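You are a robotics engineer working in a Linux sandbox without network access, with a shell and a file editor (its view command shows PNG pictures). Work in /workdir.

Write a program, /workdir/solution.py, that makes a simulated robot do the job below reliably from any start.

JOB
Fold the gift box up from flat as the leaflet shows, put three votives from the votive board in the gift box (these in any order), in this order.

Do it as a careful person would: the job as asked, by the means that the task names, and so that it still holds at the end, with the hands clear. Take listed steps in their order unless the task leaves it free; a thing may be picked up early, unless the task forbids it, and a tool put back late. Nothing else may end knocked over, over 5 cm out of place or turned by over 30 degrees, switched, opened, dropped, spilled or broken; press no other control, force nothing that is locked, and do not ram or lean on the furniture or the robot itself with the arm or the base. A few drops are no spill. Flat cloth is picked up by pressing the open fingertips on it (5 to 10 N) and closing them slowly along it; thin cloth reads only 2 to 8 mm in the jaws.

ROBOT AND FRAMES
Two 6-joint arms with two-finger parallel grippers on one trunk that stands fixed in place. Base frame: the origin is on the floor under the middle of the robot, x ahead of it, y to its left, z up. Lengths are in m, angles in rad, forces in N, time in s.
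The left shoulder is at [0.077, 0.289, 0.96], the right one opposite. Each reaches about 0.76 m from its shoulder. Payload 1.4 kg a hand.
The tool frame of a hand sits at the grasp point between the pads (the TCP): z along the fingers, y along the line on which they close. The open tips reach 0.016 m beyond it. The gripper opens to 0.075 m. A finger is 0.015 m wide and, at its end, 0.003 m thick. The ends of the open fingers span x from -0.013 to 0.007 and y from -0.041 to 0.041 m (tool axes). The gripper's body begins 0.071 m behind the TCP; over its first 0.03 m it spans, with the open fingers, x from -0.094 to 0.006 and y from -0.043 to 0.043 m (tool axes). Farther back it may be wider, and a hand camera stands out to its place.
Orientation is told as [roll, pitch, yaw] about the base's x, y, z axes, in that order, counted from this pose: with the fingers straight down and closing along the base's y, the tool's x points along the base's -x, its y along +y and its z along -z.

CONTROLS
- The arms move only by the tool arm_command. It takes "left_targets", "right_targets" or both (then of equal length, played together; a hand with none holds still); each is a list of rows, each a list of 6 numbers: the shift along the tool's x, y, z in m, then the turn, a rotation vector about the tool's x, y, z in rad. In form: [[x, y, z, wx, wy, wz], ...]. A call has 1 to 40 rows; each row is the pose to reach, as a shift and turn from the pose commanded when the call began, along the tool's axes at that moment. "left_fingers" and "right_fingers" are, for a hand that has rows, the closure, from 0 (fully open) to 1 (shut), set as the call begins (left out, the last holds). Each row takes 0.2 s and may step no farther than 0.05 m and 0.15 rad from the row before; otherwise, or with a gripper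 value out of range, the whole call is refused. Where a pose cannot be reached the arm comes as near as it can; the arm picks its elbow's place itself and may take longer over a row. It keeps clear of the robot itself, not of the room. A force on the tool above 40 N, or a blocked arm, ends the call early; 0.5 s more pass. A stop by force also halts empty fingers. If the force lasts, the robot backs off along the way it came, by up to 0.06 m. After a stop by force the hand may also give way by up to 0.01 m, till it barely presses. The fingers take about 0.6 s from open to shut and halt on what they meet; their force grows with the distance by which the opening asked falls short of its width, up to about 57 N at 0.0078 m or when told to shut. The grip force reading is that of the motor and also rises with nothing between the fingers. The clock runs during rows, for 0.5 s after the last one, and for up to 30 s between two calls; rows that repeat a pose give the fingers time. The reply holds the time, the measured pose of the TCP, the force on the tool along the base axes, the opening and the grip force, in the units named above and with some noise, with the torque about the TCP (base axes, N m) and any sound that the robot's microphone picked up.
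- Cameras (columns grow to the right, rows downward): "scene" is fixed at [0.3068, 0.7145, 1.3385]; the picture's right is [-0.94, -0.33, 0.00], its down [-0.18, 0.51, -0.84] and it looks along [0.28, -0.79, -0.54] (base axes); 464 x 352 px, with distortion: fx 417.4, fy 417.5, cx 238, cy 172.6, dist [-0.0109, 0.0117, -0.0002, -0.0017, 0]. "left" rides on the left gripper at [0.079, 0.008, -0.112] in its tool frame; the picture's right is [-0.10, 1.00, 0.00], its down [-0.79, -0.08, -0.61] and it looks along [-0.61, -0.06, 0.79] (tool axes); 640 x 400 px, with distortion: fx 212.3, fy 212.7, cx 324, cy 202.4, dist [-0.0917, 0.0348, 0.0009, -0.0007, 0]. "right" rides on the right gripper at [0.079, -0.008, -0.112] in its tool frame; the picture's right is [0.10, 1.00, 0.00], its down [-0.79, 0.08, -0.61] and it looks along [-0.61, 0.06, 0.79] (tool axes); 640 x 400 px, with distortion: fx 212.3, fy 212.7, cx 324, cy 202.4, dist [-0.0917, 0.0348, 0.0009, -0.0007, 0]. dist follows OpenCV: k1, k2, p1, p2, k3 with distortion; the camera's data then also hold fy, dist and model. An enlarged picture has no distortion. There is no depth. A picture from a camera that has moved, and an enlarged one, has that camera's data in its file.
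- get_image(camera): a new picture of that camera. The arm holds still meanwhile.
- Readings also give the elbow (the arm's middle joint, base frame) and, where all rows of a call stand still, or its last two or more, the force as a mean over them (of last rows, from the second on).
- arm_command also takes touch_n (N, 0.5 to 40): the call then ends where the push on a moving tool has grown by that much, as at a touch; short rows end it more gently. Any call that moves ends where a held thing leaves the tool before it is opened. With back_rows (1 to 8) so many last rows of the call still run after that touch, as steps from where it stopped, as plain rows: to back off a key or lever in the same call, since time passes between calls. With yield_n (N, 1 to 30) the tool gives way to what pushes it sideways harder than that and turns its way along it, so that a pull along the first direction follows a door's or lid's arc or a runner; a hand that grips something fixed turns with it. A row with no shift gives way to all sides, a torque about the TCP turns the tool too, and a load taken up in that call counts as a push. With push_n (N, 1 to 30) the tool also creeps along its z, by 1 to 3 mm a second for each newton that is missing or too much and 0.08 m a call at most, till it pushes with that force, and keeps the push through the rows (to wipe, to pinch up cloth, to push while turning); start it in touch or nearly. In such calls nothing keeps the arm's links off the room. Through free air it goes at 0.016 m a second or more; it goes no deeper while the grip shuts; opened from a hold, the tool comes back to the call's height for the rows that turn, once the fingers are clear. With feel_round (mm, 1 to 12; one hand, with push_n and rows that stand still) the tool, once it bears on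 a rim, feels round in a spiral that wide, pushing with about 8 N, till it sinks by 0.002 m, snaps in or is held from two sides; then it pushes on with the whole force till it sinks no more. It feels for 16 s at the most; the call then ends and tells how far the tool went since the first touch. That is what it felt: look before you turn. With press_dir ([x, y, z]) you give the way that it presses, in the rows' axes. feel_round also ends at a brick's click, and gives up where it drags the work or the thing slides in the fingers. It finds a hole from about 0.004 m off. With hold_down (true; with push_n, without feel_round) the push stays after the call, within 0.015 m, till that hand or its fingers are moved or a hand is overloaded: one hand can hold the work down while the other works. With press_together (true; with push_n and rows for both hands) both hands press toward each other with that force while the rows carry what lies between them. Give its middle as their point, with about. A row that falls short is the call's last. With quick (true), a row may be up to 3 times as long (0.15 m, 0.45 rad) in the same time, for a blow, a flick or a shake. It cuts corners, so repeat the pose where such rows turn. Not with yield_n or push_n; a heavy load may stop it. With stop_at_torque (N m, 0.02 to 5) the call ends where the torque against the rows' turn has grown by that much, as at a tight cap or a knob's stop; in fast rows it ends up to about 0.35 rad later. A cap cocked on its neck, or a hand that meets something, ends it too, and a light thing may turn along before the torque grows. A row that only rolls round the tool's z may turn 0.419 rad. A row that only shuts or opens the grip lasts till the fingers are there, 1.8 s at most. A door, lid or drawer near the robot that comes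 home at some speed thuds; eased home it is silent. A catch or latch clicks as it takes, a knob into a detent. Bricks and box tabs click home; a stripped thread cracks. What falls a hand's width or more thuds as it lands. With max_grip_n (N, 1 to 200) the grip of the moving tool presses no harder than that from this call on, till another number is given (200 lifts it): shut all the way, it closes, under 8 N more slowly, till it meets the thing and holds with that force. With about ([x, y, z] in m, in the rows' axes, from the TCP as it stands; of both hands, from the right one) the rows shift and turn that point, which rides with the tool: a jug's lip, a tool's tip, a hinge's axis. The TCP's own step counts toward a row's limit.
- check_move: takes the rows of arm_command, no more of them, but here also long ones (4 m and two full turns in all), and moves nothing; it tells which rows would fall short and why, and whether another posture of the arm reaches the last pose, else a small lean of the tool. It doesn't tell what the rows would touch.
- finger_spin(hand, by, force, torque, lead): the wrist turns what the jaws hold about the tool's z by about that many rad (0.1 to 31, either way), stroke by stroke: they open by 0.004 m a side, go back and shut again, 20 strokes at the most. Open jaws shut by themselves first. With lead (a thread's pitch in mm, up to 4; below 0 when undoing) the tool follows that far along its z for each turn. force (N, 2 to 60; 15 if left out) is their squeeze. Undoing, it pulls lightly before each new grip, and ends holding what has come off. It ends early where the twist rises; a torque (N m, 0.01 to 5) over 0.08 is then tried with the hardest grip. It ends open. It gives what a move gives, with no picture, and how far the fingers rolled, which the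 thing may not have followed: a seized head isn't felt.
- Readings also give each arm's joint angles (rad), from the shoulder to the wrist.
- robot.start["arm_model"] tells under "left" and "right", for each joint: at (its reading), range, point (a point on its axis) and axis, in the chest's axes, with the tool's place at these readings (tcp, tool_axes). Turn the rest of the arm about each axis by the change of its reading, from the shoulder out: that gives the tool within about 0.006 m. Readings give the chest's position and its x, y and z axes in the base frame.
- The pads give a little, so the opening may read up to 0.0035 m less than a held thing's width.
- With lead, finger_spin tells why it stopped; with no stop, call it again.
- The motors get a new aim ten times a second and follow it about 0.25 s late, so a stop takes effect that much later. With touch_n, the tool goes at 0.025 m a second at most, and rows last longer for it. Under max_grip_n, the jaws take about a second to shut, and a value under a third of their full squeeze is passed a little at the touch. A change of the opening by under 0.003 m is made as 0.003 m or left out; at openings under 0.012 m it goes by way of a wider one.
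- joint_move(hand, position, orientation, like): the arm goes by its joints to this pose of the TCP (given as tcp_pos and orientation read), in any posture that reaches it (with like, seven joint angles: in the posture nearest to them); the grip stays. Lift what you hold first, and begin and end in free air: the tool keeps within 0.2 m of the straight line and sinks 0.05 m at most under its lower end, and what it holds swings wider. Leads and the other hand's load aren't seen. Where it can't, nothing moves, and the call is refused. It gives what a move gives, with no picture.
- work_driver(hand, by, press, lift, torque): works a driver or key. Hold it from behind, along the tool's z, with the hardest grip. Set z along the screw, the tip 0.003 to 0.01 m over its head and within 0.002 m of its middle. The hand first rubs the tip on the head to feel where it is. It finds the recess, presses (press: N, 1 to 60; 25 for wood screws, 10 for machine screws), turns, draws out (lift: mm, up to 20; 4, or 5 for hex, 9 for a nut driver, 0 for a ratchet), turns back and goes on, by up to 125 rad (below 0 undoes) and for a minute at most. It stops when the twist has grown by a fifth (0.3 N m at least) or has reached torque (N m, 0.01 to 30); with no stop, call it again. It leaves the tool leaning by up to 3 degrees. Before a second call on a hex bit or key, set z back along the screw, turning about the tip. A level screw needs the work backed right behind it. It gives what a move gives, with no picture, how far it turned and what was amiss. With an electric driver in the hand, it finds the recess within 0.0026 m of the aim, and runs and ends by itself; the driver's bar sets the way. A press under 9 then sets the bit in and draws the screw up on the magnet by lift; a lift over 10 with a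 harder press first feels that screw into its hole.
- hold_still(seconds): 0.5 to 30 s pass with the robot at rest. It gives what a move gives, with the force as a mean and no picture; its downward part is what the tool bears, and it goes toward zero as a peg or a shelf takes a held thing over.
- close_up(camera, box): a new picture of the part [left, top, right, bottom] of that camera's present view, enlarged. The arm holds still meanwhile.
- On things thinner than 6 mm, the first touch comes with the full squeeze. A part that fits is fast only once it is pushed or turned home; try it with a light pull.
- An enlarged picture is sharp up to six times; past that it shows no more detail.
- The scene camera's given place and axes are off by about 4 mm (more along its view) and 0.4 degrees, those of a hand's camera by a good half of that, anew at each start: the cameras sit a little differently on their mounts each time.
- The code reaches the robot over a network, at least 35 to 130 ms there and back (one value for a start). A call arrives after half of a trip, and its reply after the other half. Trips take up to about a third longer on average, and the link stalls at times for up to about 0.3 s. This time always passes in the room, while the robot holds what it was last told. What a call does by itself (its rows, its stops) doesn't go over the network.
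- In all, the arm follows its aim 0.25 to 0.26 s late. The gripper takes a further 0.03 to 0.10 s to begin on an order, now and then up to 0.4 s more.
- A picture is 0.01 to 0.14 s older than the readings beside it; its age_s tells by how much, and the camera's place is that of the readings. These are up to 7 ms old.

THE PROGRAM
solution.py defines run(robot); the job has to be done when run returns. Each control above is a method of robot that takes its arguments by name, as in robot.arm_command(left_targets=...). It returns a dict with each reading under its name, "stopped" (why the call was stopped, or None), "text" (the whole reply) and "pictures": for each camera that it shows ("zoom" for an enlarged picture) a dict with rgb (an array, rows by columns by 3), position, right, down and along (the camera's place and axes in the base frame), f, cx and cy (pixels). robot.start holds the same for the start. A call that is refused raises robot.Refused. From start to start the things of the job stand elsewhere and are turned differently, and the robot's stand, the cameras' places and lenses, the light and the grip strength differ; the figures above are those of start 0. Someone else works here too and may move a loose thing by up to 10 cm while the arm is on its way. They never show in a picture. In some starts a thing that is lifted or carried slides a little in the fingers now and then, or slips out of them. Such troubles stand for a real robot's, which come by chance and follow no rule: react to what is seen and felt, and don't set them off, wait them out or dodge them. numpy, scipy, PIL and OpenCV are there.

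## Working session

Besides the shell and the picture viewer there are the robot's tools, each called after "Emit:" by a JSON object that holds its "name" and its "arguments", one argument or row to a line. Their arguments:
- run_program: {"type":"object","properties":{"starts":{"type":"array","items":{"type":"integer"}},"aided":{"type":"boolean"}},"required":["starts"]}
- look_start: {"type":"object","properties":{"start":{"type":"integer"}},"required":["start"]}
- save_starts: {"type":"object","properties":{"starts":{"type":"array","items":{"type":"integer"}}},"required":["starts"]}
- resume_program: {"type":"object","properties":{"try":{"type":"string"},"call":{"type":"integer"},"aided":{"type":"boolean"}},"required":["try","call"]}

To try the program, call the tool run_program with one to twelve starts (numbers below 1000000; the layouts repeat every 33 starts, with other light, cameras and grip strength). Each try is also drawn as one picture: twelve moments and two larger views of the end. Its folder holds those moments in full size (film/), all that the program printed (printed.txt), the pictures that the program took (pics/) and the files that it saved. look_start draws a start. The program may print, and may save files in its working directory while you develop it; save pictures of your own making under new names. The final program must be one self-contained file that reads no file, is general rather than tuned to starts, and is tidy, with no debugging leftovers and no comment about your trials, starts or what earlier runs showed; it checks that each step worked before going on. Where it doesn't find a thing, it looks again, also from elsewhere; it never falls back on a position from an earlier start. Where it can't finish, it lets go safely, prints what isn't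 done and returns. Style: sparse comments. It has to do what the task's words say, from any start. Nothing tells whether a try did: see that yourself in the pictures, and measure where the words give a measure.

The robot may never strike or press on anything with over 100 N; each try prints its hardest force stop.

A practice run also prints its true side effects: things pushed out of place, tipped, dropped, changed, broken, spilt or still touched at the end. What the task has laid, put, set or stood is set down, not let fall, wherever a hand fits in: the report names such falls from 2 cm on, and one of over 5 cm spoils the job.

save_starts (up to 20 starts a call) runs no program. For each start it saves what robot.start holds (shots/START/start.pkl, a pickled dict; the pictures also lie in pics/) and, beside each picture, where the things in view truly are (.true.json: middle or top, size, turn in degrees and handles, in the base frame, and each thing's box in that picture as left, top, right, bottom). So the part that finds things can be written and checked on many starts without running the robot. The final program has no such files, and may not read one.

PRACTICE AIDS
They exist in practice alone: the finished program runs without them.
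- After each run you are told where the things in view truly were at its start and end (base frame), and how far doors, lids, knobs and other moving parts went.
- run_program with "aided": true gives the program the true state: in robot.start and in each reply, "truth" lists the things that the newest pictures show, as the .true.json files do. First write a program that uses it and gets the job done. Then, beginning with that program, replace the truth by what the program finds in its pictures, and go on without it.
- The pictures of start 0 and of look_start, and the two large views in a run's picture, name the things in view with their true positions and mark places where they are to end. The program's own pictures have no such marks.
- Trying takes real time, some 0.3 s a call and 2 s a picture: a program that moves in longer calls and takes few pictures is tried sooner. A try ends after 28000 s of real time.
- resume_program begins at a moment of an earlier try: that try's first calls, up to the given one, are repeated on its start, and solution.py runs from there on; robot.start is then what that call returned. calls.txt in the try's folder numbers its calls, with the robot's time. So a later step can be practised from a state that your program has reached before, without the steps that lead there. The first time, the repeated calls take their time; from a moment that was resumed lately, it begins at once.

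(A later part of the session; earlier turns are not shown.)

```bash
cd /workdir && cat src/base.py src/box.py
```

```text
import re

import numpy as np
import cv2
from scipy.spatial.transform import Rotation as Rot

DOWN = np.diag([-1.0, 1.0, -1.0])
SIDES = ("left", "right")


def unit(v):
    v = np.asarray(v, float)
    return v / np.linalg.norm(v)


def pose(R=np.eye(3), p=(0, 0, 0)):
    T = np.eye(4)
    T[:3, :3] = R
    T[:3, 3] = p
    return T


def inv(T):
    return pose(T[:3, :3].T, -T[:3, :3].T @ T[:3, 3])


def rot(v):
    return cv2.Rodrigues(np.asarray(v, float).reshape(3, 1))[0]


def rotvec(R):
    return Rot.from_matrix(R).as_rotvec()


def apply(T, pts):
    return np.asarray(pts, float) @ T[:3, :3].T + T[:3, 3]


def rpy(r, p, y):
    return Rot.from_euler("xyz", [r, p, y]).as_matrix() @ DOWN


def between(A, B, s):
    R = A[:3, :3] @ rot(s * rotvec(A[:3, :3].T @ B[:3, :3]))
    return pose(R, A[:3, 3] + s * (B[:3, 3] - A[:3, 3]))


class Cam:
    def __init__(self, pic):
        self.rgb = np.ascontiguousarray(pic["rgb"])
        R = np.array([pic["right"], pic["down"], pic["along"]], float).T
        u, _, vt = np.linalg.svd(R)
        self.T = pose(u @ vt, pic["position"])
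        self.f = np.array([pic["f"], pic.get("fy", pic["f"])])
        self.c = np.array([pic["cx"], pic["cy"]])
        self.dist = np.array(pic.get("dist", np.zeros(5)), float)
        self.h, self.w = self.rgb.shape[:2]

    def pixels(self, q):
        z = np.maximum(q[..., 2], 1e-4)
        x, y = q[..., 0] / z, q[..., 1] / z
        k1, k2, p1, p2, k3 = self.dist
        r2 = np.minimum(x * x + y * y, 6.0)
        g = 1 + r2 * (k1 + r2 * (k2 + r2 * k3))
        xd = x * g + 2 * p1 * x * y + p2 * (r2 + 2 * x * x)
        yd = y * g + p1 * (r2 + 2 * y * y) + 2 * p2 * x * y
        return np.stack([xd, yd], -1) * self.f + self.c

    def project(self, pts, T=None):
        return self.pixels(apply(inv(self.T if T is None else T), pts))

    def rays(self, px):
        K = np.array([[self.f[0], 0, self.c[0]], [0, self.f[1], self.c[1]], [0, 0, 1]])
        px = np.asarray(px, float).reshape(-1, 1, 2)
        stop = (cv2.TERM_CRITERIA_COUNT, 30, 0)
        n = cv2.undistortPointsIter(px, K, self.dist, None, None, stop).reshape(-1, 2)
        return np.c_[n, np.ones(len(n))]

    def on_level(self, px, z, T=None):
        T = self.T if T is None else T
        d = self.rays(px) @ T[:3, :3].T
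        return T[:3, 3] + d * ((z - T[2, 3]) / d[:, 2])[:, None]


class Chain:
    """Forward and inverse kinematics of one arm from the given joint model."""

    def __init__(self, model, chest):
        keep = [i for i, a in enumerate(model["axis"]) if np.linalg.norm(a) > 0.5]
        self.keep = keep
        self.at = np.array(model["at"])[keep]
        self.range = np.array(model["range"])[keep]
        self.axis = np.array([unit(model["axis"][i]) for i in keep])
        self.point = np.array(model["point"])[keep] + chest
        u, _, vt = np.linalg.svd(np.array(model["tool_axes"]).T)
        self.tool = pose(u @ vt, np.array(model["tcp"]) + chest)

    def forward(self, q):
        T = np.eye(4)
        axes, points = [], []
        for a, p, d in zip(self.axis, self.point, q - self.at):
            axes.append(T[:3, :3] @ a)
            points.append(apply(T, p))
            R = rot(a * d)
            T = T @ pose(R, p - R @ p)
        return T @ self.tool, np.array(axes), np.array(points)

    def solve(self, goal, q, margins, weight=0.05):
        """Nearest joints to q for the pose, and the miss; at a limit the turn gives way first."""
        low, high = self.range[:, 0] + margins[0], self.range[:, 1] - margins[1]
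        q = np.clip(q, low, high)
        for _ in range(40):
            T, axes, points = self.forward(q)
            e = np.r_[goal[:3, 3] - T[:3, 3], weight * rotvec(goal[:3, :3] @ T[:3, :3].T)]
            J = np.c_[np.cross(axes, T[:3, 3] - points), weight * axes].T
            for _ in range(2):
                dq = np.linalg.solve(J.T @ J + (1e-6 + 0.02 * e @ e + 0.002 * np.linalg.norm(e)) * np.eye(6), J.T @ e)
                J = J * ~((q <= low) & (dq < 0) | (q >= high) & (dq > 0))
            if np.linalg.norm(e) < 2e-5 or np.abs(dq).max() < 1e-4:
                break
            q = np.clip(q + dq / max(1, np.abs(dq).max() / 0.4), low, high)
        return q, np.linalg.norm(e)


HALF = 0.0014
VOTIVE_RADIUS, VOTIVE_HEIGHT, BOARD_HEIGHT = 0.023, 0.046, 0.006


def blank():
    """The panels as {name: (parent, hinge point, hinge axis, outline)}, drawn flat in the box frame."""
    def strip(u0, v0, u1, v1):
        return [(u0, -v0), (u1, -v1), (u1, v1), (u0, v0)]

    parts = {"base": (None, (0, 0), (1, 0), strip(-103.1, 56.5, 103.1, 56.5))}
    ear = np.array([(99.8, 59.5), (151.7, 59.5), (151.7, 92), (128, 106.2), (99.8, 107.4)])
    for s in (-1, 1):
        parts["wall", s] = ("base", (0, s * 56.5), (s, 0), np.add(strip(-99.8, 26.45, 99.8, 26.45), (0, s * 82.95)))
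        for e in (-1, 1):
            parts["ear", s, e] = (("wall", s), (e * 99.8, 0), (0, -e), ear * (e, s))
    for e in (-1, 1):
        parts["outer", e] = ("base", (e * 103.1, 0), (0, -e), strip(e * 103.1, 57.9, e * 156.2, 57.9))
        parts["top", e] = (("outer", e), (e * 156.2, 0), (0, -e), strip(e * 156.2, 54.2, e * 163.1, 54.2))
        parts["inner", e] = (("top", e), (e * 163.1, 0), (0, -e), strip(e * 163.1, 54.2, e * 212.8, 51))
    return {k: (parent, np.r_[np.divide(at, 1000), HALF], np.r_[axis, 0.0],
                np.c_[np.divide(outline, 1000), np.full(len(outline), HALF)])
            for k, (parent, at, axis, outline) in parts.items()}


PANELS = blank()
NAMES = list(PANELS)
CREASE = {k: 3 + i for i, k in enumerate(NAMES) if i}
PLACE = [0, 1, 3]
OFFSET = {"left": slice(16, 22), "right": slice(28, 34)}
MOUNT = {"left": slice(22, 28), "right": slice(34, 40)}
PLAY = slice(40, 46)
APEXES = np.array([(0.005, -0.0395, 0.016), (0.005, 0.0395, 0.016)])


def rim_points(step=0.005):
    """Points along all panel edges: panel index, place, direction, outward normal."""
    rows = []
    for i, (name, (_, _, _, outline)) in enumerate(PANELS.items()):
        for a, b in zip(outline, np.roll(outline, -1, 0)):
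            length, d = np.linalg.norm(b - a), unit(b - a)
            n = np.cross(d, (0, 0, 1))
            n *= np.sign(n @ (a - outline.mean(0)))
            for s in np.linspace(0.004, length - 0.004, int(length / step) - 1) if length > 0.012 else []:
                p = a + d * s
                if abs(p[0]) < 0.21 or not 0.017 < abs(p[1]) < 0.043:
                    rows.append(np.r_[i, p, d, n])
    rows = np.array(rows)
    return rows[:, 0].astype(int), rows[:, 1:4], rows[:, 4:7], rows[:, 7:]


RIM = rim_points()
PRISMS = [np.vstack([o + (0, 0, HALF), o - (0, 0, HALF)]) for _, _, _, o in PANELS.values()]
CARRIES = np.eye(len(NAMES), dtype=bool)
for _i, _name in enumerate(NAMES[1:], 1):
    CARRIES[:, _i] |= CARRIES[:, NAMES.index(PANELS[_name][0])]


def box_frame(x):
    return pose(rot((0, 0, x[3])), x[:3])


def panel_frames(x):
    frames = {"base": box_frame(x)}
    for name in NAMES[1:]:
        parent, at, axis, _ = PANELS[name]
        R = rot(axis * x[CREASE[name]])
        frames[name] = frames[parent] @ pose(R, at - R @ at)
    return np.array(list(frames.values()))


def sample(img, px):
    px = px.astype(np.float32)
    return cv2.remap(img, px[..., 0], px[..., 1], cv2.INTER_LINEAR, borderMode=cv2.BORDER_REPLICATE)


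class View:
    """A hand camera's picture, with the joints at which it was taken."""
    SIZE, FOCAL, MIDDLE = (500, 760), 210.0, np.array([380.0, 250.0])

    def __init__(self, cam, arm):
        self.cam, self.arm, self.q = cam, arm, arm.q.copy()
        a = cv2.GaussianBlur(cam.rgb.astype(np.float32), (0, 0), 0.7)
        self.light = a.mean(2)
        self.tint = 0.6 * a[..., 1] + 0.4 * a[..., 2] - a[..., 0]
        self.teal = (self.tint > 0.3 * a[..., 1] + 4) & (a[..., 1] > 0.75 * a[..., 2])
        self.violet = (a[..., 0] + a[..., 2]) / 2 - a[..., 1]
        self.purple = (np.minimum(a[..., 0], a[..., 2]) - a[..., 1]) / (a[..., 1] + 15)
        # The votives' labels would pass for the table.
        wax = cv2.dilate((self.purple > 0.12).astype(np.uint8), np.ones((7, 7)))
        for contour in cv2.findContours(wax, cv2.RETR_EXTERNAL, cv2.CHAIN_APPROX_SIMPLE)[0]:
            cv2.fillConvexPoly(self.light, cv2.convexHull(contour), 0)
        bright = self.light > 0.42 * np.percentile(self.light, 85)
        vote = np.where(self.teal, 1.0, -1.0 * bright).astype(np.float32)
        grid = (np.dstack(np.mgrid[:self.SIZE[0], :self.SIZE[1]][::-1]) - self.MIDDLE) / self.FOCAL
        px = cam.pixels(np.dstack([grid, np.ones(self.SIZE)])).astype(np.float32)
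        self.vote = cv2.remap(vote, px[..., 0], px[..., 1], cv2.INTER_LINEAR)

    def place(self, x):
        side = self.arm.side
        T, axes, points = self.arm.chain.forward(self.q + x[OFFSET[side]] + x[PLAY])
        m = x[MOUNT[side]]
        return T @ self.arm.camera @ pose(rot(m[3:]), m[:3]), axes, points

    def fingertips(self):
        """Pixels of the open fingers' tips."""
        green, found = self.cam.rgb[..., 1].astype(np.float32), []
        grid = np.dstack(np.mgrid[-10:16:0.25, -12:12:0.25][::-1])
        for px in self.cam.pixels(apply(inv(self.arm.camera), APEXES)):
            patch = sample(green, px + grid)
            dark = patch < (np.percentile(patch[-12:], 15) + np.percentile(patch[:12], 30)) / 2
            labels = cv2.connectedComponents(dark.astype(np.uint8))[1]
            finger = labels == np.bincount(labels[-1], dark[-1]).argmax()
            top = finger.any(1).argmax()
            found.append(px + (grid[top:top + 4][finger[top:top + 4]][:, 0].mean(), grid[top, 0, 1]))
        return np.array(found)

    def plain(self, q):
        return np.clip(q[..., :2] / np.maximum(q[..., 2:], 0.005) * self.FOCAL + self.MIDDLE, -2e4, 2e4)

    def draw(self, frames):
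        mask = np.zeros(self.SIZE, np.uint8)
        for T, prism in zip(frames, PRISMS):
            hull = cv2.convexHull(np.round(self.plain(apply(T, prism)) * 8).astype(np.int32))
            cv2.fillConvexPoly(mask, hull, 1, shift=3)
        return mask

    def overlap(self, x, to_camera):
        mask = self.draw(to_camera @ panel_frames(x))
        return cv2.mean(self.vote, mask)[0] * cv2.countNonZero(mask)

    def stray(self, x):
        """The share of the model's silhouette that shows something bright other than card."""
        votes = self.vote[self.draw(inv(self.place(x)[0]) @ panel_frames(x)) > 0]
        return (votes < -0.5).sum() / max((np.abs(votes) > 0.5).sum(), 1)

    def votives(self, x, level):
        """Middles of the purple discs near that level; their size tells their true height."""
        C, cam = self.place(x)[0], self.cam

        def seen(image, xy):
            q = apply(inv(C), np.dstack([xy, np.full(xy.shape[:2], level)]))
            px = cam.pixels(q)
            inside = (np.abs(q[..., :2]) < 1.9 * q[..., 2:]).all(2) & (px > 0).all(2) & (px < (cam.w - 1, cam.h - 1)).all(2)
            return sample(image, px) * inside

        grid = np.dstack(np.mgrid[0.15:0.9:0.002, -0.55:0.6:0.002])
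        disc = cv2.getStructuringElement(cv2.MORPH_ELLIPSE, (21, 21)).astype(np.float32)
        left = grid[cv2.filter2D((seen(self.purple, grid) > 0.12).astype(np.float32), -1, disc / disc.sum()) > 0.9]
        found = []
        while len(left):
            p, radius = left[np.linalg.norm(left - C[:2, 3], axis=1).argmax()], VOTIVE_RADIUS
            away = unit(p - C[:2, 3])
            angles = np.arctan2(away[1], away[0]) + np.linspace(-1.6, 1.6, 41)
            rays, across = np.c_[np.cos(angles), np.sin(angles)], np.arange(-0.006, 0.006, 0.0002)
            guesses = p + np.mgrid[-0.026:0.008:0.0015, -0.012:0.013:0.0015].reshape(2, -1).T @ rays[[20, 0]]
            inner, outer = (seen(self.violet, guesses[:, None] + rays * (radius + d)) for d in (-0.002, 0.002))
            p = guesses[np.clip(inner - outer, 0, 0.4 * inner.clip(0)).sum(1).argmax()]
            doubt = 0.3 * (np.linalg.norm(np.r_[p, level] - C[:3, 3]) / 0.16) ** 4
            for scale, prior in ((0.003, 9), (0.002, doubt), (0.001, doubt), (0.001, doubt)):
                profile = seen(self.violet, p + rays[:, None] * (radius + across)[:, None])
                inner, outer = profile[:, 5:15].mean(1), profile[:, -10:].mean(1)
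                miss = across[(profile < (inner + outer.clip(-25))[:, None] / 2).argmax(1)] - 0.0003
                weight = np.clip(1 - outer / inner.clip(1), 0, 1) / (1 + (miss / scale) ** 2)
                A = np.vstack([np.c_[rays, np.ones(len(rays))] * weight[:, None], (0, 0, prior)])
                step = np.linalg.lstsq(A, np.r_[miss * weight, prior * (VOTIVE_RADIUS - radius)], rcond=None)[0]
                p, radius = p + step[:2], radius + step[2]
            flank = np.linalg.norm(p - C[:2, 3]) * VOTIVE_HEIGHT / (C[2, 3] - level + VOTIVE_HEIGHT)
            behind = np.clip((p - left) @ away, 0, max(flank - 0.025, 0))
            near = np.linalg.norm(left - p + behind[:, None] * away, axis=1)
            left = left[near > max(0.036, near.min())]
            if weight.mean() > 0.28:
                found.append(C[:3, 3] + (np.r_[p, level] - C[:3, 3]) * np.clip(VOTIVE_RADIUS / radius, 0.88, 1.12))
        return found

    def edges(self, x, reach):
        """Where the box's outline shows within reach pixels of the model's: panel, flat point, normal, pixel."""
        frames = inv(self.place(x)[0]) @ panel_frames(x)
        panel, p, d, n = RIM
        R, cam = frames[panel, :3, :3], self.cam
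        q = np.einsum("nij,nj->ni", R, p) + frames[panel, :3, 3]
        across = np.cross(q, np.einsum("nij,nj->ni", R, d))
        across *= np.sign(np.einsum("ni,nij,nj->n", across, R, n))[:, None] / np.linalg.norm(across, axis=1)[:, None]
        face = np.sign((across * R[:, :, 2]).sum(1))[:, None] * HALF
        p, q = p + face * (0, 0, 1), q + face * R[:, :, 2]
        beyond = np.round(self.plain(q + across * q[:, 2:] * 2.5 / self.FOCAL)).astype(int)
        beyond = np.clip(beyond, 0, np.array(self.SIZE[::-1]) - 1)
        px = cam.pixels(q)
        keep = (self.draw(frames)[beyond[:, 1], beyond[:, 0]] == 0) & (q[:, 2] > 0.04)
        keep &= (np.abs(q[:, :2]) < 1.9 * q[:, 2:]).all(1) & (px > 4).all(1) & (px < (cam.w - 5, cam.h - 5)).all(1)
        if not keep.any():
            return panel[keep], p[keep], px[keep], px[keep]
        along = cam.pixels(q + np.einsum("nij,nj->ni", R, d) * 5e-4) - px
        normal = along[:, ::-1] * (1, -1) / (np.linalg.norm(along, axis=1)[:, None] + 1e-9)
        normal *= np.sign((normal * (cam.pixels(q + across * 5e-4) - px)).sum(1))[:, None]
        panel, p, px, normal = panel[keep], p[keep], px[keep], normal[keep]
        s = np.arange(-reach - 4, reach + 4.01, 0.5)
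        line = px[:, None] + s[None, :, None] * normal[:, None]
        tint, light = sample(self.tint, line), sample(self.light, line)
        drop = tint[:, :-4] - tint[:, 4:]
        i, k = np.arange(len(px)), drop[:, 6:-6].argmax(1) + 6
        a, b, c = drop[i, k - 1], drop[i, k], drop[i, k + 1]
        hit = px + normal * (s[k + 2] + 0.5 * np.clip(0.5 * (a - c) / np.minimum(a - 2 * b + c, -1e-6), -1, 1))[:, None]
        inside, outside = tint[i, k - 6], tint[i, k + 10]
        ok = (b > 8) & (inside > 12) & (outside < 0.15 * inside) & (light[i, k + 10] > 1.1 * light[i, k - 6] + 8)
        ok &= (hit > 4).all(1) & (hit < (cam.w - 5, cam.h - 5)).all(1)
        return panel[ok], p[ok], normal[ok], hit[ok]

    def misfit(self, x, panel, p, normal, hit):
        """Pixel distances of the matched edge points and their derivatives by the state."""
        C, axes, points = self.place(x)
        frames = panel_frames(x)
        w = np.einsum("nij,nj->ni", frames[panel, :3, :3], p) + frames[panel, :3, 3]
        q = apply(inv(C), w)
        px = self.cam.pixels(q)
        slope = np.stack([((self.cam.pixels(q + e) - px) * normal).sum(1) for e in np.eye(3) * 1e-5], 1) / 1e-5
        g = slope @ C[:3, :3].T
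        turn = lambda axis, at: (np.cross(axis, w - at) * g).sum(1)
        J = np.zeros((len(w), len(x)))
        J[:, :3], J[:, 3] = g, turn((0, 0, 1), x[:3])
        for i, name in enumerate(NAMES[1:], 1):
            _, at, axis, _ = PANELS[name]
            J[:, CREASE[name]] = turn(frames[i, :3, :3] @ axis, apply(frames[i], at)) * CARRIES[i, panel]
        side = self.arm.side
        J[:, OFFSET[side]] = J[:, PLAY] = -np.stack([turn(a, at) for a, at in zip(axes, points)], 1)
        J[:, MOUNT[side]] = -np.c_[slope, np.cross(q, slope)]
        return ((px - hit) * normal).sum(1), J


class Belief:
    """Gaussian estimate of the box's place and creases and of both arms' joint offsets and camera mounts."""

    def __init__(self):
        arm = np.r_[np.full(6, 0.03), 0.002, 0.002, 0.003, np.full(3, 0.005)]
        self.x = np.zeros(46)
        self.cov = np.diag(np.r_[0.1, 0.1, 0.01, 1.0, np.full(12, 0.003), arm, arm, np.full(6, 0.003)] ** 2)

    @property
    def frame(self):
        return box_frame(self.x)

    def angle(self, *name):
        return np.degrees(self.x[CREASE[name]])

    def forget(self, index, sigma):
        index = np.arange(len(self.x))[index]
        self.cov[index, :] = self.cov[:, index] = 0
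        self.cov[index, index] = np.square(sigma)

    def expect(self, name, degrees, spread):
        self.x[CREASE[name]] = np.radians(degrees)
        self.forget([CREASE[name]], np.radians(spread))

    def swap_ends(self):
        """Names the panels as they lie after half a turn."""
        order = np.arange(len(self.x))
        for name, i in CREASE.items():
            order[i] = CREASE[name[:1] + tuple(-k for k in name[1:])]
        self.x, self.cov = self.x[order], self.cov[np.ix_(order, order)]
        self.x[3] += np.pi

    def sight_fingers(self, views):
        """Ties a camera's mount to its hand by where the fingertips show."""
        view = views[0]
        seen, index = np.median([v.fingertips() for v in views], 0).ravel(), MOUNT[view.arm.side]

        def expected(m):
            return view.cam.pixels(apply(inv(view.arm.camera @ pose(rot(m[3:]), m[:3])), APEXES)).ravel()

        miss, J = seen - expected(self.x[index]), np.zeros((4, len(self.x)))
        J[:, index] = np.array([expected(self.x[index] + d) - expected(self.x[index]) for d in np.eye(6) * 1e-5]).T / 1e-5
        if np.abs(miss).max() < 11:
            gain = self.cov @ J.T @ np.linalg.inv(J @ self.cov @ J.T + 0.2 * np.eye(4))
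            self.x, self.cov = self.x + gain @ miss, self.cov - gain @ J @ self.cov

    def climb(self, view, x, index, steps, rounds=4):
        """Pattern search for the state whose silhouette covers the most teal."""
        to_camera = inv(view.place(x)[0])
        best, steps = view.overlap(x, to_camera), np.array(steps, float)
        for _ in range(rounds):
            for _ in range(12):
                before = best
                for i, step in zip(index, steps):
                    for sign in (1, -1):
                        y = x.copy()
                        y[i] += sign * step
                        score = view.overlap(y, to_camera)
                        if score > best + 2:
                            x, best = y, score
                            break
                if best == before:
                    break
            steps /= 2
        return x, best

    def refine(self, view, x, reaches):
        """Edge fit from x. Returns the state, its covariance and the number of edge points that agree."""
        info = np.linalg.inv(self.cov)
        H, r = info, np.zeros(0)
        for reach in reaches:
            match = view.edges(x, reach)
            if len(match[0]) < 12:
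                return x, self.cov, 0
            scale = max(0.6, reach / 6)
            for _ in range(3):
                r, J = view.misfit(x, *match)
                weight = 1 / (1 + (r / scale) ** 2) / (2 * scale) ** 2
                H = info + J.T @ (J * weight[:, None])
                x = x - np.linalg.solve(H, info @ (x - self.x) + J.T @ (weight * r))
        return x, np.linalg.inv(H), int((np.abs(r) < 1).sum())

    def fit(self, view):
        """The best edge fit from several guesses at what is in doubt."""
        sigma = np.sqrt(np.diag(self.cov))
        loose = [i for i in PLACE + list(CREASE.values()) if sigma[i] > (0.008 if i < 2 else 0.1)]
        doubts = [i for i in PLACE[:2] if sigma[i] > 0.04] + [i for i in [max(CREASE.values(), key=sigma.item)] if sigma[i] > 0.15]
        starts = [self.x] + [self.x + k * sigma[i] * np.eye(len(sigma))[i] for i in doubts for k in (-1.3, 1.3)]
        reaches = (24, 14, 8, 4, 3) if sigma[OFFSET[view.arm.side]].min() > 0.015 else (10, 6, 4, 3)
        starts = [self.climb(view, x, loose, sigma[loose].clip(0, 0.2))[0] for x in starts]
        return max((self.refine(view, x, reaches) for x in starts), key=lambda f: f[2])
```

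```bash
cd /workdir && cat src/arm.py src/job1.py
```

```text
class Trouble(Exception):
    pass


FRICTION = np.radians([0.27, 0.9, 0.68, 0.7, 0.8, 0.65])
STIFFNESS = np.array([80.0, 80.0, 80.0, 10.0, 10.0, 10.0])
MOST_SHIFT, MOST_TURN = 0.132, 0.45
TIP = np.array([0.0, 0.0, 0.016])
WIDE = 75.0
UP = np.array([0.0, 0.0, 1.0])


class Arm:
    """One arm. Poses are those of the fingertips' middle, corrected for the joints' offsets."""

    def __init__(self, side, start):
        self.side = side
        self.chain = Chain(start["arm_model"][side], np.array(start["chest position"]))
        self.offset = np.zeros(6)
        self.note(start)
        self.rest()
        self.way = np.zeros(6)
        self.camera = inv(self.read) @ Cam(start["pictures"][side]).T

    def note(self, r):
        s = self.side
        self.read = pose(rpy(*r[s + "_orientation"]), r[s + "_tcp_pos"])
        self.q = self.chain.solve(self.read, np.array(r[s + "_joint angles"])[self.chain.keep], (-0.1, -0.1))[0]
        self.force = np.array(r[s + "_wrist_force"])
        self.opening = r[s + "_opening"] * 1000

    def rest(self):
        self.sent, self.aim, self.goal = self.read.copy(), self.q.copy(), self.q.copy()
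        self.seated = False

    def tip_at(self, q):
        return self.chain.forward(q + self.offset)[0] @ pose(p=TIP)

    @property
    def tip(self):
        return self.tip_at(self.q)

    def joints_for(self, T, q=None):
        """Joints for a fingertip pose, sought from q or from an easy posture; None where it is out of reach."""
        if q is None:
            d = T[:3, 3] - self.chain.point[0]
            q = np.array([-np.arctan2(d[1], d[0]), 0.6, 1.6, 1.0, np.pi / 2, 0])
        q, miss = self.chain.solve(T @ pose(p=-TIP), q + self.offset, np.maximum([self.offset, -self.offset], 0) + 0.05)
        return q - self.offset if miss < 0.001 else None

    def ease(self, *poses):
        """The least bend of the elbow over the poses; 0 if one is out of reach."""
        q, least = None, np.pi
        for T in poses:
            q = self.joints_for(T, q)
            if q is None:
                return 0.0
            least = min(least, q[2])
        return least

    def eased(self, T, bend=0.75):
        """T, leaned away from the shoulder just enough to be reached with a bent elbow."""
        axis = np.cross(unit((T[:3, 3] - self.chain.point[0]) * (1, 1, 0)), UP)
        leaned = [pose(rot(axis * a) @ T[:3, :3], T[:3, 3]) for a in np.radians(np.arange(0, 45, 3))]
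        return next((T for T in leaned if self.ease(T) > bend), leaned[-1])

    def give(self, q, force):
        """How far the joints yield to the force, and which share of that the arm takes without stopping."""
        T, axes, points = self.chain.forward(q + self.offset)
        at = TIP + (force[3:] if len(force) > 3 else 0)
        give = np.cross(axes, apply(T, at) - points) @ force[:3] / STIFFNESS
        lead = give + FRICTION * self.way
        shift, turn = np.linalg.norm(lead @ np.cross(axes, T[:3, 3] - points)), np.linalg.norm(lead @ axes)
        return give, min(MOST_SHIFT / (shift + 1e-6), MOST_TURN / (turn + 1e-6))

    def strength(self, T, force):
        q = self.joints_for(T)
        return 0.0 if q is None or q[2] < 0.5 else self.give(q, force)[1]

    def lead(self, q, force):
        """How far the aim has to lie beyond q to overcome friction and exert the force."""
        give, share = self.give(q, force)
        return give * min(share, 1) + FRICTION * self.way

    def follow(self, track, force):
        aims, mark = [], self.goal
        for q in track:
            moved = np.abs(q - mark) > 0.002
            self.way, mark = np.where(moved, np.sign(q - mark), self.way), np.where(moved, q, mark)
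            aims.append(np.clip(q + self.lead(q, force), *(self.chain.range + (0.01, -0.01)).T))
        self.goal = track[-1]
        return aims

    def plan(self, path, force, step, turn):
        """Joint aims for rows through the poses of path; force is what the tip is to exert."""
        A, track = self.tip_at(self.goal), [self.goal]
        for B in path:
            n = int(np.ceil(max(np.linalg.norm(B[:3, 3] - A[:3, 3]) / step,
                                np.linalg.norm(rotvec(A[:3, :3].T @ B[:3, :3])) / turn, 1e-6)))
            for i in range(n):
                T = between(A, B, (i + 1) / n)
                q = self.joints_for(T, track[-1])
                track.append(self.joints_for(self.eased(T, 0.2), track[-1]) if q is None else q)
                if track[-1] is None:
                    raise Trouble(f"a place is out of the {self.side} arm's reach")
            A = B
        return self.follow(track[1:], force)

    def flight(self, T):
        """Joint aims for a low arc through free air."""
        T = T if self.ease(T) > 0.3 else self.eased(T, 0.45)
        end = self.joints_for(T)
        if end is None:
            raise Trouble(f"a place is out of the {self.side} arm's reach")
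        start, track = self.tip_at(self.goal)[:3, 3], []
        way = T[:3, 3] - start
        rise = min(0.2 * np.linalg.norm(way[:2]), 0.04)
        for s in np.linspace(0, 1, int(np.abs((end - self.goal) * (3, 3, 3, 1, 1, 1)).max() / 0.14) + 2)[1:]:
            q = self.goal + s * (end - self.goal)
            straight = self.joints_for(pose(self.tip_at(q)[:3, :3], start + s * way + UP * rise * np.sin(np.pi * s)), q)
            track.append(q if straight is None else straight)
        return self.follow(track, np.zeros(3))


class Rig:
    def __init__(self, robot):
        self.robot = robot
        self.arms = {s: Arm(s, robot.start) for s in SIDES}
        self.box = Belief()
        self.clicks = 0
        self.note(robot.start)

    def note(self, r):
        if "left_tcp_pos" in r:
            self.last = r
            for a in self.arms.values():
                a.note(r)
        self.clicks += sum(line.count("click") for line in r.get("text", "").splitlines() if line.startswith("heard"))
        if 'truth' in r: self.truth = r['truth']  #DEV
        return r

    def send(self, aims, hold=0, fingers={}, **options):
        n = max(len(a) for a in aims.values())
        rows = {}
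        for s, a in aims.items():
            arm = self.arms[s]
            rows[s] = [arm.sent] + [arm.chain.forward(q)[0] for q in a + a[-1:] * (n - len(a))]
            arm.aim = a[-1]
        fine = {s: [] for s in aims}
        for i in range(n):
            d = [inv(rows[s][i]) @ rows[s][i + 1] for s in aims]
            k = int(max(max(np.linalg.norm(T[:3, 3]) / 0.048, np.linalg.norm(rotvec(T[:3, :3])) / 0.147) for T in d)) + 1
            for s in aims:
                fine[s] += [between(rows[s][i], rows[s][i + 1], (j + 1) / k) for j in range(k)]
        for s in aims:
            fine[s] += fine[s][-1:] * hold
        for k in range(0, len(fine[s]), 40):
            args = dict(options, **{s + "_fingers": float(np.clip(1 - v / WIDE, 0, 1)) for s, v in fingers.items()})
            for s in aims:
                rel = [inv(self.arms[s].sent) @ T for T in fine[s][k:k + 40]]
                args[s + "_targets"] = [np.r_[T[:3, 3], rotvec(T[:3, :3])].tolist() for T in rel]
            r = self.note(self.robot.arm_command(**args))
            for s in aims:
                self.arms[s].sent = fine[s][k:k + 40][-1]
            for line in r['text'].split('\n'):  #DEV
                if not line.startswith(('left_','right_','time','chest','stops so')) and 'joints allow' not in line: print('  TEXT',line[:300])  #DEV
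            for metres, radians in re.findall(r"short by ([\d.]+) m and ([\d.]+) rad", r["text"]):
                for s in aims:
                    self.arms[s].seated = False
                if float(metres) > 0.015 or float(radians) > 0.12:
                    raise Trouble("an arm fell short of its aim")
            if r["stopped"]:
                for arm in self.arms.values():
                    arm.rest()
                break
        return r

    def go(self, paths, force={}, step=0.04, turn=0.12, hold=0, **kw):
        aims = {s: self.arms[s].plan(p if isinstance(p, list) else [p], np.array(force.get(s, (0, 0, 0)), float), step, turn)
                for s, p in paths.items()}
        return self.send(aims, hold, **kw)

    def seat(self, side):
        """In free air: tells the robot the pose that the rows count from, which a stop leaves uncertain."""
        arm, r = self.arms[side], self.last
        arm.rest()
        self.note(self.robot.joint_move(hand=side, position=r[side + "_tcp_pos"], orientation=r[side + "_orientation"],
                                        like=r[side + "_joint angles"]))
        arm.seated = True

    def fly(self, side, T, **options):
        if not self.arms[side].seated:
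            self.seat(side)
        return self.send({side: self.arms[side].flight(T)}, 1, **options)

    def settle(self, side, tol=0.0015, tries=4):
        a = self.arms[side]
        want = a.tip_at(a.goal)
        for _ in range(tries):
            if np.linalg.norm(a.tip[:3, 3] - want[:3, 3]) < tol:
                return True
            e = a.goal - a.q
            move = np.abs(e) > np.radians([0.1, 0.12, 0.12, 0.25, 0.25, 0.5])
            same = np.sign(e) == a.way
            aim = np.where(move, np.where(same, a.aim + 0.8 * e, a.q + 0.8 * e + 0.9 * FRICTION * np.sign(e)), a.aim)
            a.way = np.where(move, np.sign(e), a.way)
            self.send({side: [aim]}, 1)
        return False

    def grip(self, side, newtons, below):
        """Shuts the jaws where they are and waits until they stop."""
        arm = self.arms[side]
        for _ in range(4):
            before = arm.opening
            self.send({side: [arm.aim]}, 4, {side: 0}, max_grip_n=newtons)
            if arm.opening < below or arm.opening > before - 0.5:
                break
        return arm.opening

    def release(self, side, opening, rise):
        """Eases off, opens the jaws and lifts the hand."""
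        arm = self.arms[side]
        self.go({side: arm.tip})
        self.send({side: [arm.aim]}, 2, {side: opening}, max_grip_n=200)
        self.go({side: arm.eased(pose(p=UP * rise) @ arm.tip_at(arm.goal), 0.4)}, step=0.02)

    def view(self, side):
        """A picture taken with the arm at rest."""
        arm = self.arms[side]
        for _ in range(4):
            before = arm.q
            r = self.note(self.robot.get_image(camera=side))
            if np.abs(arm.q - before).max() < 0.003:
                break
            print('  moving',np.degrees(arm.q-before).round(2))  #DEV
        return View(Cam(r["pictures"][side]), arm)

    def look(self, side, view=None):
        """Updates the belief from a picture; tells whether the box was recognised in it."""
        view, box = view or self.view(side), self.box
        box.x[PLAY] = 0
        box.forget(PLAY, 0.003)
        before = box.cov.copy()
        for most_stray in (0.07, 0.11):
            x, cov, count = box.fit(view); dev_look(self, view, x, count)  #DEV
            if count >= 30 and view.stray(x) < (most_stray if count >= 100 else 0.07):
                break
            box.forget(PLACE, (0.06, 0.06, 0.3))
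        else:
            box.cov = before
            return False
        box.x, box.cov = x, cov
        for s, arm in self.arms.items():
            arm.offset = x[OFFSET[s]] + x[PLAY] * (s == side)
        return True


L, R = SIDES
WORLD = np.eye(4)
PARK = {L: (300, 420, 980), R: (300, -340, 980)}
STAND_X = 0.175
SHIFTS = np.dstack(np.mgrid[-0.08:0.16:0.005, -0.056:0.3:0.008])


def hand(frame, p, head, lean=0, tilt=0):
    """Fingertip pose at p (mm). The fingers' bulge faces head; they point that way by lean, to its left by tilt."""
    a = np.radians([head, tilt, lean])
    return frame @ pose(rot((0, 0, a[0])) @ rot((a[1], 0, 0)) @ rot((0, -a[2], 0)) @ DOWN, np.array(p) / 1000)


def by_finger(T, finger, opening):
    """The hand's pose that puts one finger's tip (1 or -1 along the tool's y) at T."""
    return T @ pose(p=(0, -finger * opening / 2000, 0))


def crease(frame, name, along=0):
    """Frame on the table under a crease: x along it, y toward the box's middle."""
    _, at, axis, _ = PANELS[name]
    return frame @ pose(np.c_[-axis, np.cross(axis, UP), UP], at * (1, 1, 0) - axis * along / 1000)


def bearing(v):
    return np.degrees(np.arctan2(v[1], v[0]))


class Bench(Rig):
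    """Finds the things on the table and moves the box about between them."""
    board = None

    def park(self, side):
        self.fly(side, hand(WORLD, PARK[side], 0))

    def framed(self, place):
        return box_frame((place[0], place[1], self.box.x[2], place[2]))

    def outline(self, place):
        x = self.box.x.copy()
        x[PLACE] = place
        frames, points = panel_frames(x)[RIM[0][::3]], RIM[1][::3]
        return (np.einsum("nij,nj->ni", frames[:, :3, :3], points) + frames[:, :3, 3])[:, :2]

    def stand(self, side, p, head, lean=0):
        """A pose in the box's frame to look from, turned and leaned as far as the arm needs."""
        arm = self.arms[side]
        for turn in (0, -15, 15, -30, 30, -50, 50):
            T = arm.eased(hand(self.box.frame, p, head + turn, lean))
            if arm.ease(T) > 0.3:
                break
        return T

    def sight(self, side, *stands):
        """Looks at the box from the first of the stands that shows it, else from above."""
        for stand in stands + (((-20, -30, 190), 90 if side == L else 150, 10), ((20, -60, 240), 120, 15)):
            T = self.stand(side, *stand)
            if self.arms[side].ease(T):
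                self.fly(side, T)
                if self.look(side):
                    return
        raise Trouble("the box is not where it was")

    def calibrate(self, side, stands):
        views = []
        for stand in stands:
            self.fly(side, self.stand(side, *stand), fingers={side: WIDE}, max_grip_n=200)
            views.append(self.view(side))
            if not self.look(side, views[-1]):
                self.sight(side)
        self.box.sight_fingers(views)

    def find_blank(self):
        box = self.box
        for stand in (None, ((330, 150, 1030), 0, 5), ((330, 0, 1030), 10, 10), ((330, 300, 1030), -10, 10)):
            if stand:
                self.fly(L, hand(WORLD, *stand))
            view, found = self.view(L), []
            for y in (0.0, 0.15, 0.3):
                for yaw in np.radians((-120, -90, -60)):
                    x = np.r_[0.46, y, 0.74, yaw, box.x[4:]]
                    found.append(box.climb(view, x, PLACE, (0.04, 0.04, 0.2), 2))
            box.x = max(found, key=lambda f: f[1])[0]
            box.x[3] = box.x[3] % np.pi - np.pi
            box.forget(PLACE, (0.03, 0.03, 0.11))
            if self.look(L, view):
                return
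        raise Trouble("no flat box in sight")

    def votive_tops(self, view):
        found = view.votives(self.box.x, self.box.x[2] + 0.004 + VOTIVE_HEIGHT)
        dev_votives(self, found)  #DEV
        return found

    def spot_votives(self, view):
        return [p[:2] for p in self.votive_tops(view)]

    def find_board(self):
        arm, shoulder = self.arms[L], self.arms[L].chain.point[0]
        aim = self.box.x[:2] - (0, 0.33) if self.board is None else self.board.mean(0)
        for swing, short in ((0, 0.17), (12, 0.12), (-12, 0.12), (0, 0.06)):
            head = bearing(aim - shoulder[:2]) + swing
            reach = min(np.linalg.norm(aim - shoulder[:2]) - short, 0.52)
            p = shoulder[:2] + reach * np.array([np.cos(np.radians(head)), np.sin(np.radians(head))])
            self.fly(L, arm.eased(hand(WORLD, np.r_[p * 1000, 1000], head, 30)))
            found = self.spot_votives(self.view(L))
            if len(found) >= 3:
                self.board = np.array(found)
                return
            aim = np.mean(found, 0) if found else aim
        if self.board is None:
            raise Trouble("three votives are not in sight")

    def survey(self):
        self.park(R)
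        self.find_blank()
        self.calibrate(L, (((-40, -40, 170), 80, 15), ((-50, -50, 110), 20, 15), ((-20, -50, 90), 130, 15), ((-50, -40, 60), 40, 0)))
        # The table is known to be there, and free, only about as far as the blank lay.
        outline = self.outline(self.box.x[PLACE])
        self.near_x, self.left_y = outline[:, 0].min(), outline[:, 1].max() + 0.012
        self.far_x = max(outline[:, 0].max() + 0.01, self.box.x[0] + 0.165)
        self.find_board()

    def find_again(self):
        self.box.forget(PLACE, (0.03, 0.03, 0.2))
        for name in CREASE:
            if name[0] in ("wall", "ear") and abs(self.box.angle("wall", name[1])) > 3:
                self.box.expect(name, self.box.angle(*name), 20 if name[0] == "ear" else 10)
        self.sight(L)
        self.park(L)

    def crowding(self, points):
        """By how much an outline comes too near the board."""
        along = np.linalg.svd(self.board - self.board.mean(0))[2]
        return np.maximum(0.074 - np.min([np.abs((points - p) @ along.T).max(-1).min(-1) for p in self.board], 0), 0)

    def cramp(self, place, support, pull):
        """A cost for each of the SHIFTS of a place: the box is to lie well on the table and clear of the board."""
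        points = self.outline(place) + SHIFTS[:, :, None]
        x, y, crowding = points[..., 0], points[..., 1], self.crowding(points)
        cramps = (self.near_x + support - place[0] - SHIFTS[..., 0], STAND_X - x.min(2), x.max(2) - self.far_x,
                  0.6 * (y.max(2) - self.left_y), crowding - 0.018, 0.5 * crowding)
        return 12 * np.maximum(cramps, 0).sum(0) + pull * np.linalg.norm(SHIFTS * (1.5, 1), axis=2)

    def near_place(self, y, yaw, support=0.075):
        place = np.array([max(self.near_x + support, 0.37), y, np.radians(yaw)])
        return place + np.r_[SHIFTS.reshape(-1, 2)[self.cramp(place, support, 1).argmin()], 0]

    def route(self, place, support):
        """The least cramped way to a place, in short steps."""
        start = self.box.x[PLACE]
        count = int(max(np.linalg.norm((place - start)[:2]) / 0.03, abs(place[2] - start[2]) / 0.11)) + 1
        line = list(np.linspace(start, place, count + 1)[1:]) + [place] * min(count - 1, 7)
        totals = [100 * np.linalg.norm(SHIFTS, axis=2)]
        for p in line[:-1]:
            totals.append(cv2.erode(totals[-1], np.ones((7, 5))) + self.cramp(p, support, 0.15))
        shift, route = np.zeros(2), [place]
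        for p, total in zip(line[-2::-1], totals[:0:-1]):
            near = (np.abs(SHIFTS - shift) < (0.016, 0.017)).all(2)
            shift = SHIFTS[near][total[near].argmin()]
            if np.abs(p + np.r_[shift, 0] - route[0]).max() > 1e-6:
                route.insert(0, p + np.r_[shift, 0])
        return route

    def room(self, T, opening, votives, frame=None):
        """How clear a hand stays of the table, of the votives and, if its frame is given, of the box."""
        points = [(x, finger * (opening / 2 + y), -h) for h, thick in ((0, 2), (15, 5), (30, 7), (45, 13), (60, 20), (85, 31))
                  for x in (5, -0.45 * h, -5 - 0.9 * h) for y in (0, thick) for finger in (-1, 1)]
        points = apply(T, np.array(points + [(81, 0, -136)]) / 1000)
        height = points[:, 2] - self.box.x[2]
        gaps = [height] + [np.maximum(np.linalg.norm(points[:, :2] - p, axis=1) - VOTIVE_RADIUS, height - VOTIVE_HEIGHT - BOARD_HEIGHT)
                           for p in votives]
        if frame is not None:
            beyond = (np.abs(apply(inv(frame), points)[:, :2]) - (0.099, 0.0565)).max(1)
            gaps.append(np.maximum(np.abs(beyond) - 0.004, height - 0.057))
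        gaps = np.min(gaps, 0)
        return min(gaps[:-1].min(), gaps[-1] - 0.024)

    def is_at(self, place, slack=1.0):
        miss = self.box.x[PLACE] - place
        return np.linalg.norm(miss[:2]) < 0.014 * slack and abs(miss[2]) < 0.09 * slack

    def drag(self, place):
        """Slides the flat blank by the fingertips."""
        arm, box = self.arms[L], self.box
        for _ in range(4):
            shift = np.r_[place[:2] - box.x[:2], 0]
            if np.linalg.norm(shift) < 0.014:
                return
            T = arm.eased(hand(box.frame, (0, 0, 2), 90))
            self.fly(L, pose(p=UP * 0.04) @ T, fingers={L: 0}, max_grip_n=10)
            self.go({L: T}, step=0.01)
            self.go({L: T}, {L: -7 * UP})
            self.go({L: pose(p=shift) @ T}, {L: 3 * unit(shift) - 7 * UP}, step=0.008); rep(self,'dragged')  #DEV
            box.x[:2] += 0.85 * (arm.tip - T)[:2, 3]
            box.forget(PLACE, (0.02, 0.02, 0.12))
            self.release(L, WIDE, 0.05)
            self.sight(L, ((-40, -40, 110), 60, 10))

    def carry(self, side, place, support=0.075):
        """Slides the box to place by a long wall, with a new hold wherever the arm's reach ends."""
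        arm, box = self.arms[side], self.box
        for _ in range(7):
            if self.is_at(place):
                return
            route = self.route(place, support)
            frames = [box.frame] + [self.framed(p) for p in route]

            def steps(hold):
                q = arm.joints_for(pose(p=UP * 0.05) @ frames[0] @ hold)
                for i, frame in enumerate(frames):
                    q = None if q is None else arm.joints_for(frame @ hold, q)
                    if q is None or q[2] < 0.62:
                        return i - 1
                return len(route)

            holds = [(s, hand(WORLD, (u, s * 57.5, 36), head, lean)) for lean in (3, 18, -15, 32) for u in (0, -55, 55)
                     for s in (-1, 1) if box.angle("wall", s) > 60 for head in (0, 180)]
            reaches = [steps(hold) for _, hold in holds]
            (s, hold), count = holds[np.argmax(reaches)], max(reaches)
            print('carry',s,hold[:3,3].round(3),hold[:3,2].round(2),count,len(route),np.round(route[count-1],3))  #DEV
            if count < 1:
                raise Trouble("the box is out of reach")
            T = box.frame @ pose(p=(0, s * 0.04 * np.cos(np.radians(box.angle("wall", s))), 0)) @ hold
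            self.fly(side, pose(p=UP * 0.05) @ T, fingers={side: 34}, max_grip_n=200)
            self.go({side: T}, step=0.015)
            self.settle(side, 0.003, 2)
            if 0.8 < self.grip(side, 20, 4) < 6:
                self.go({side: [frame @ hold for frame in frames[1:count + 1]]}, step=0.015, turn=0.08)
                self.settle(side, 0.004, 2)
                self.place_by(side, hold, route[count - 1][2])
            rep(self,'carried',side)  #DEV
            self.release(side, 34, 0.06)
            if not self.look(side):
                self.sight(side)
        if not self.is_at(place, 2):
            raise Trouble("the box does not follow the hand")

    def place_by(self, side, hold, yaw):
        """Takes the box's place from the hand that holds it."""
        T = self.arms[side].tip @ inv(hold)
        turn = (np.arctan2(T[1, 0], T[0, 0]) - yaw + np.pi) % (2 * np.pi) - np.pi
        self.box.x[PLACE] = T[0, 3], T[1, 3], yaw + turn
        self.box.forget(PLACE, (0.01, 0.01, 0.07))
```

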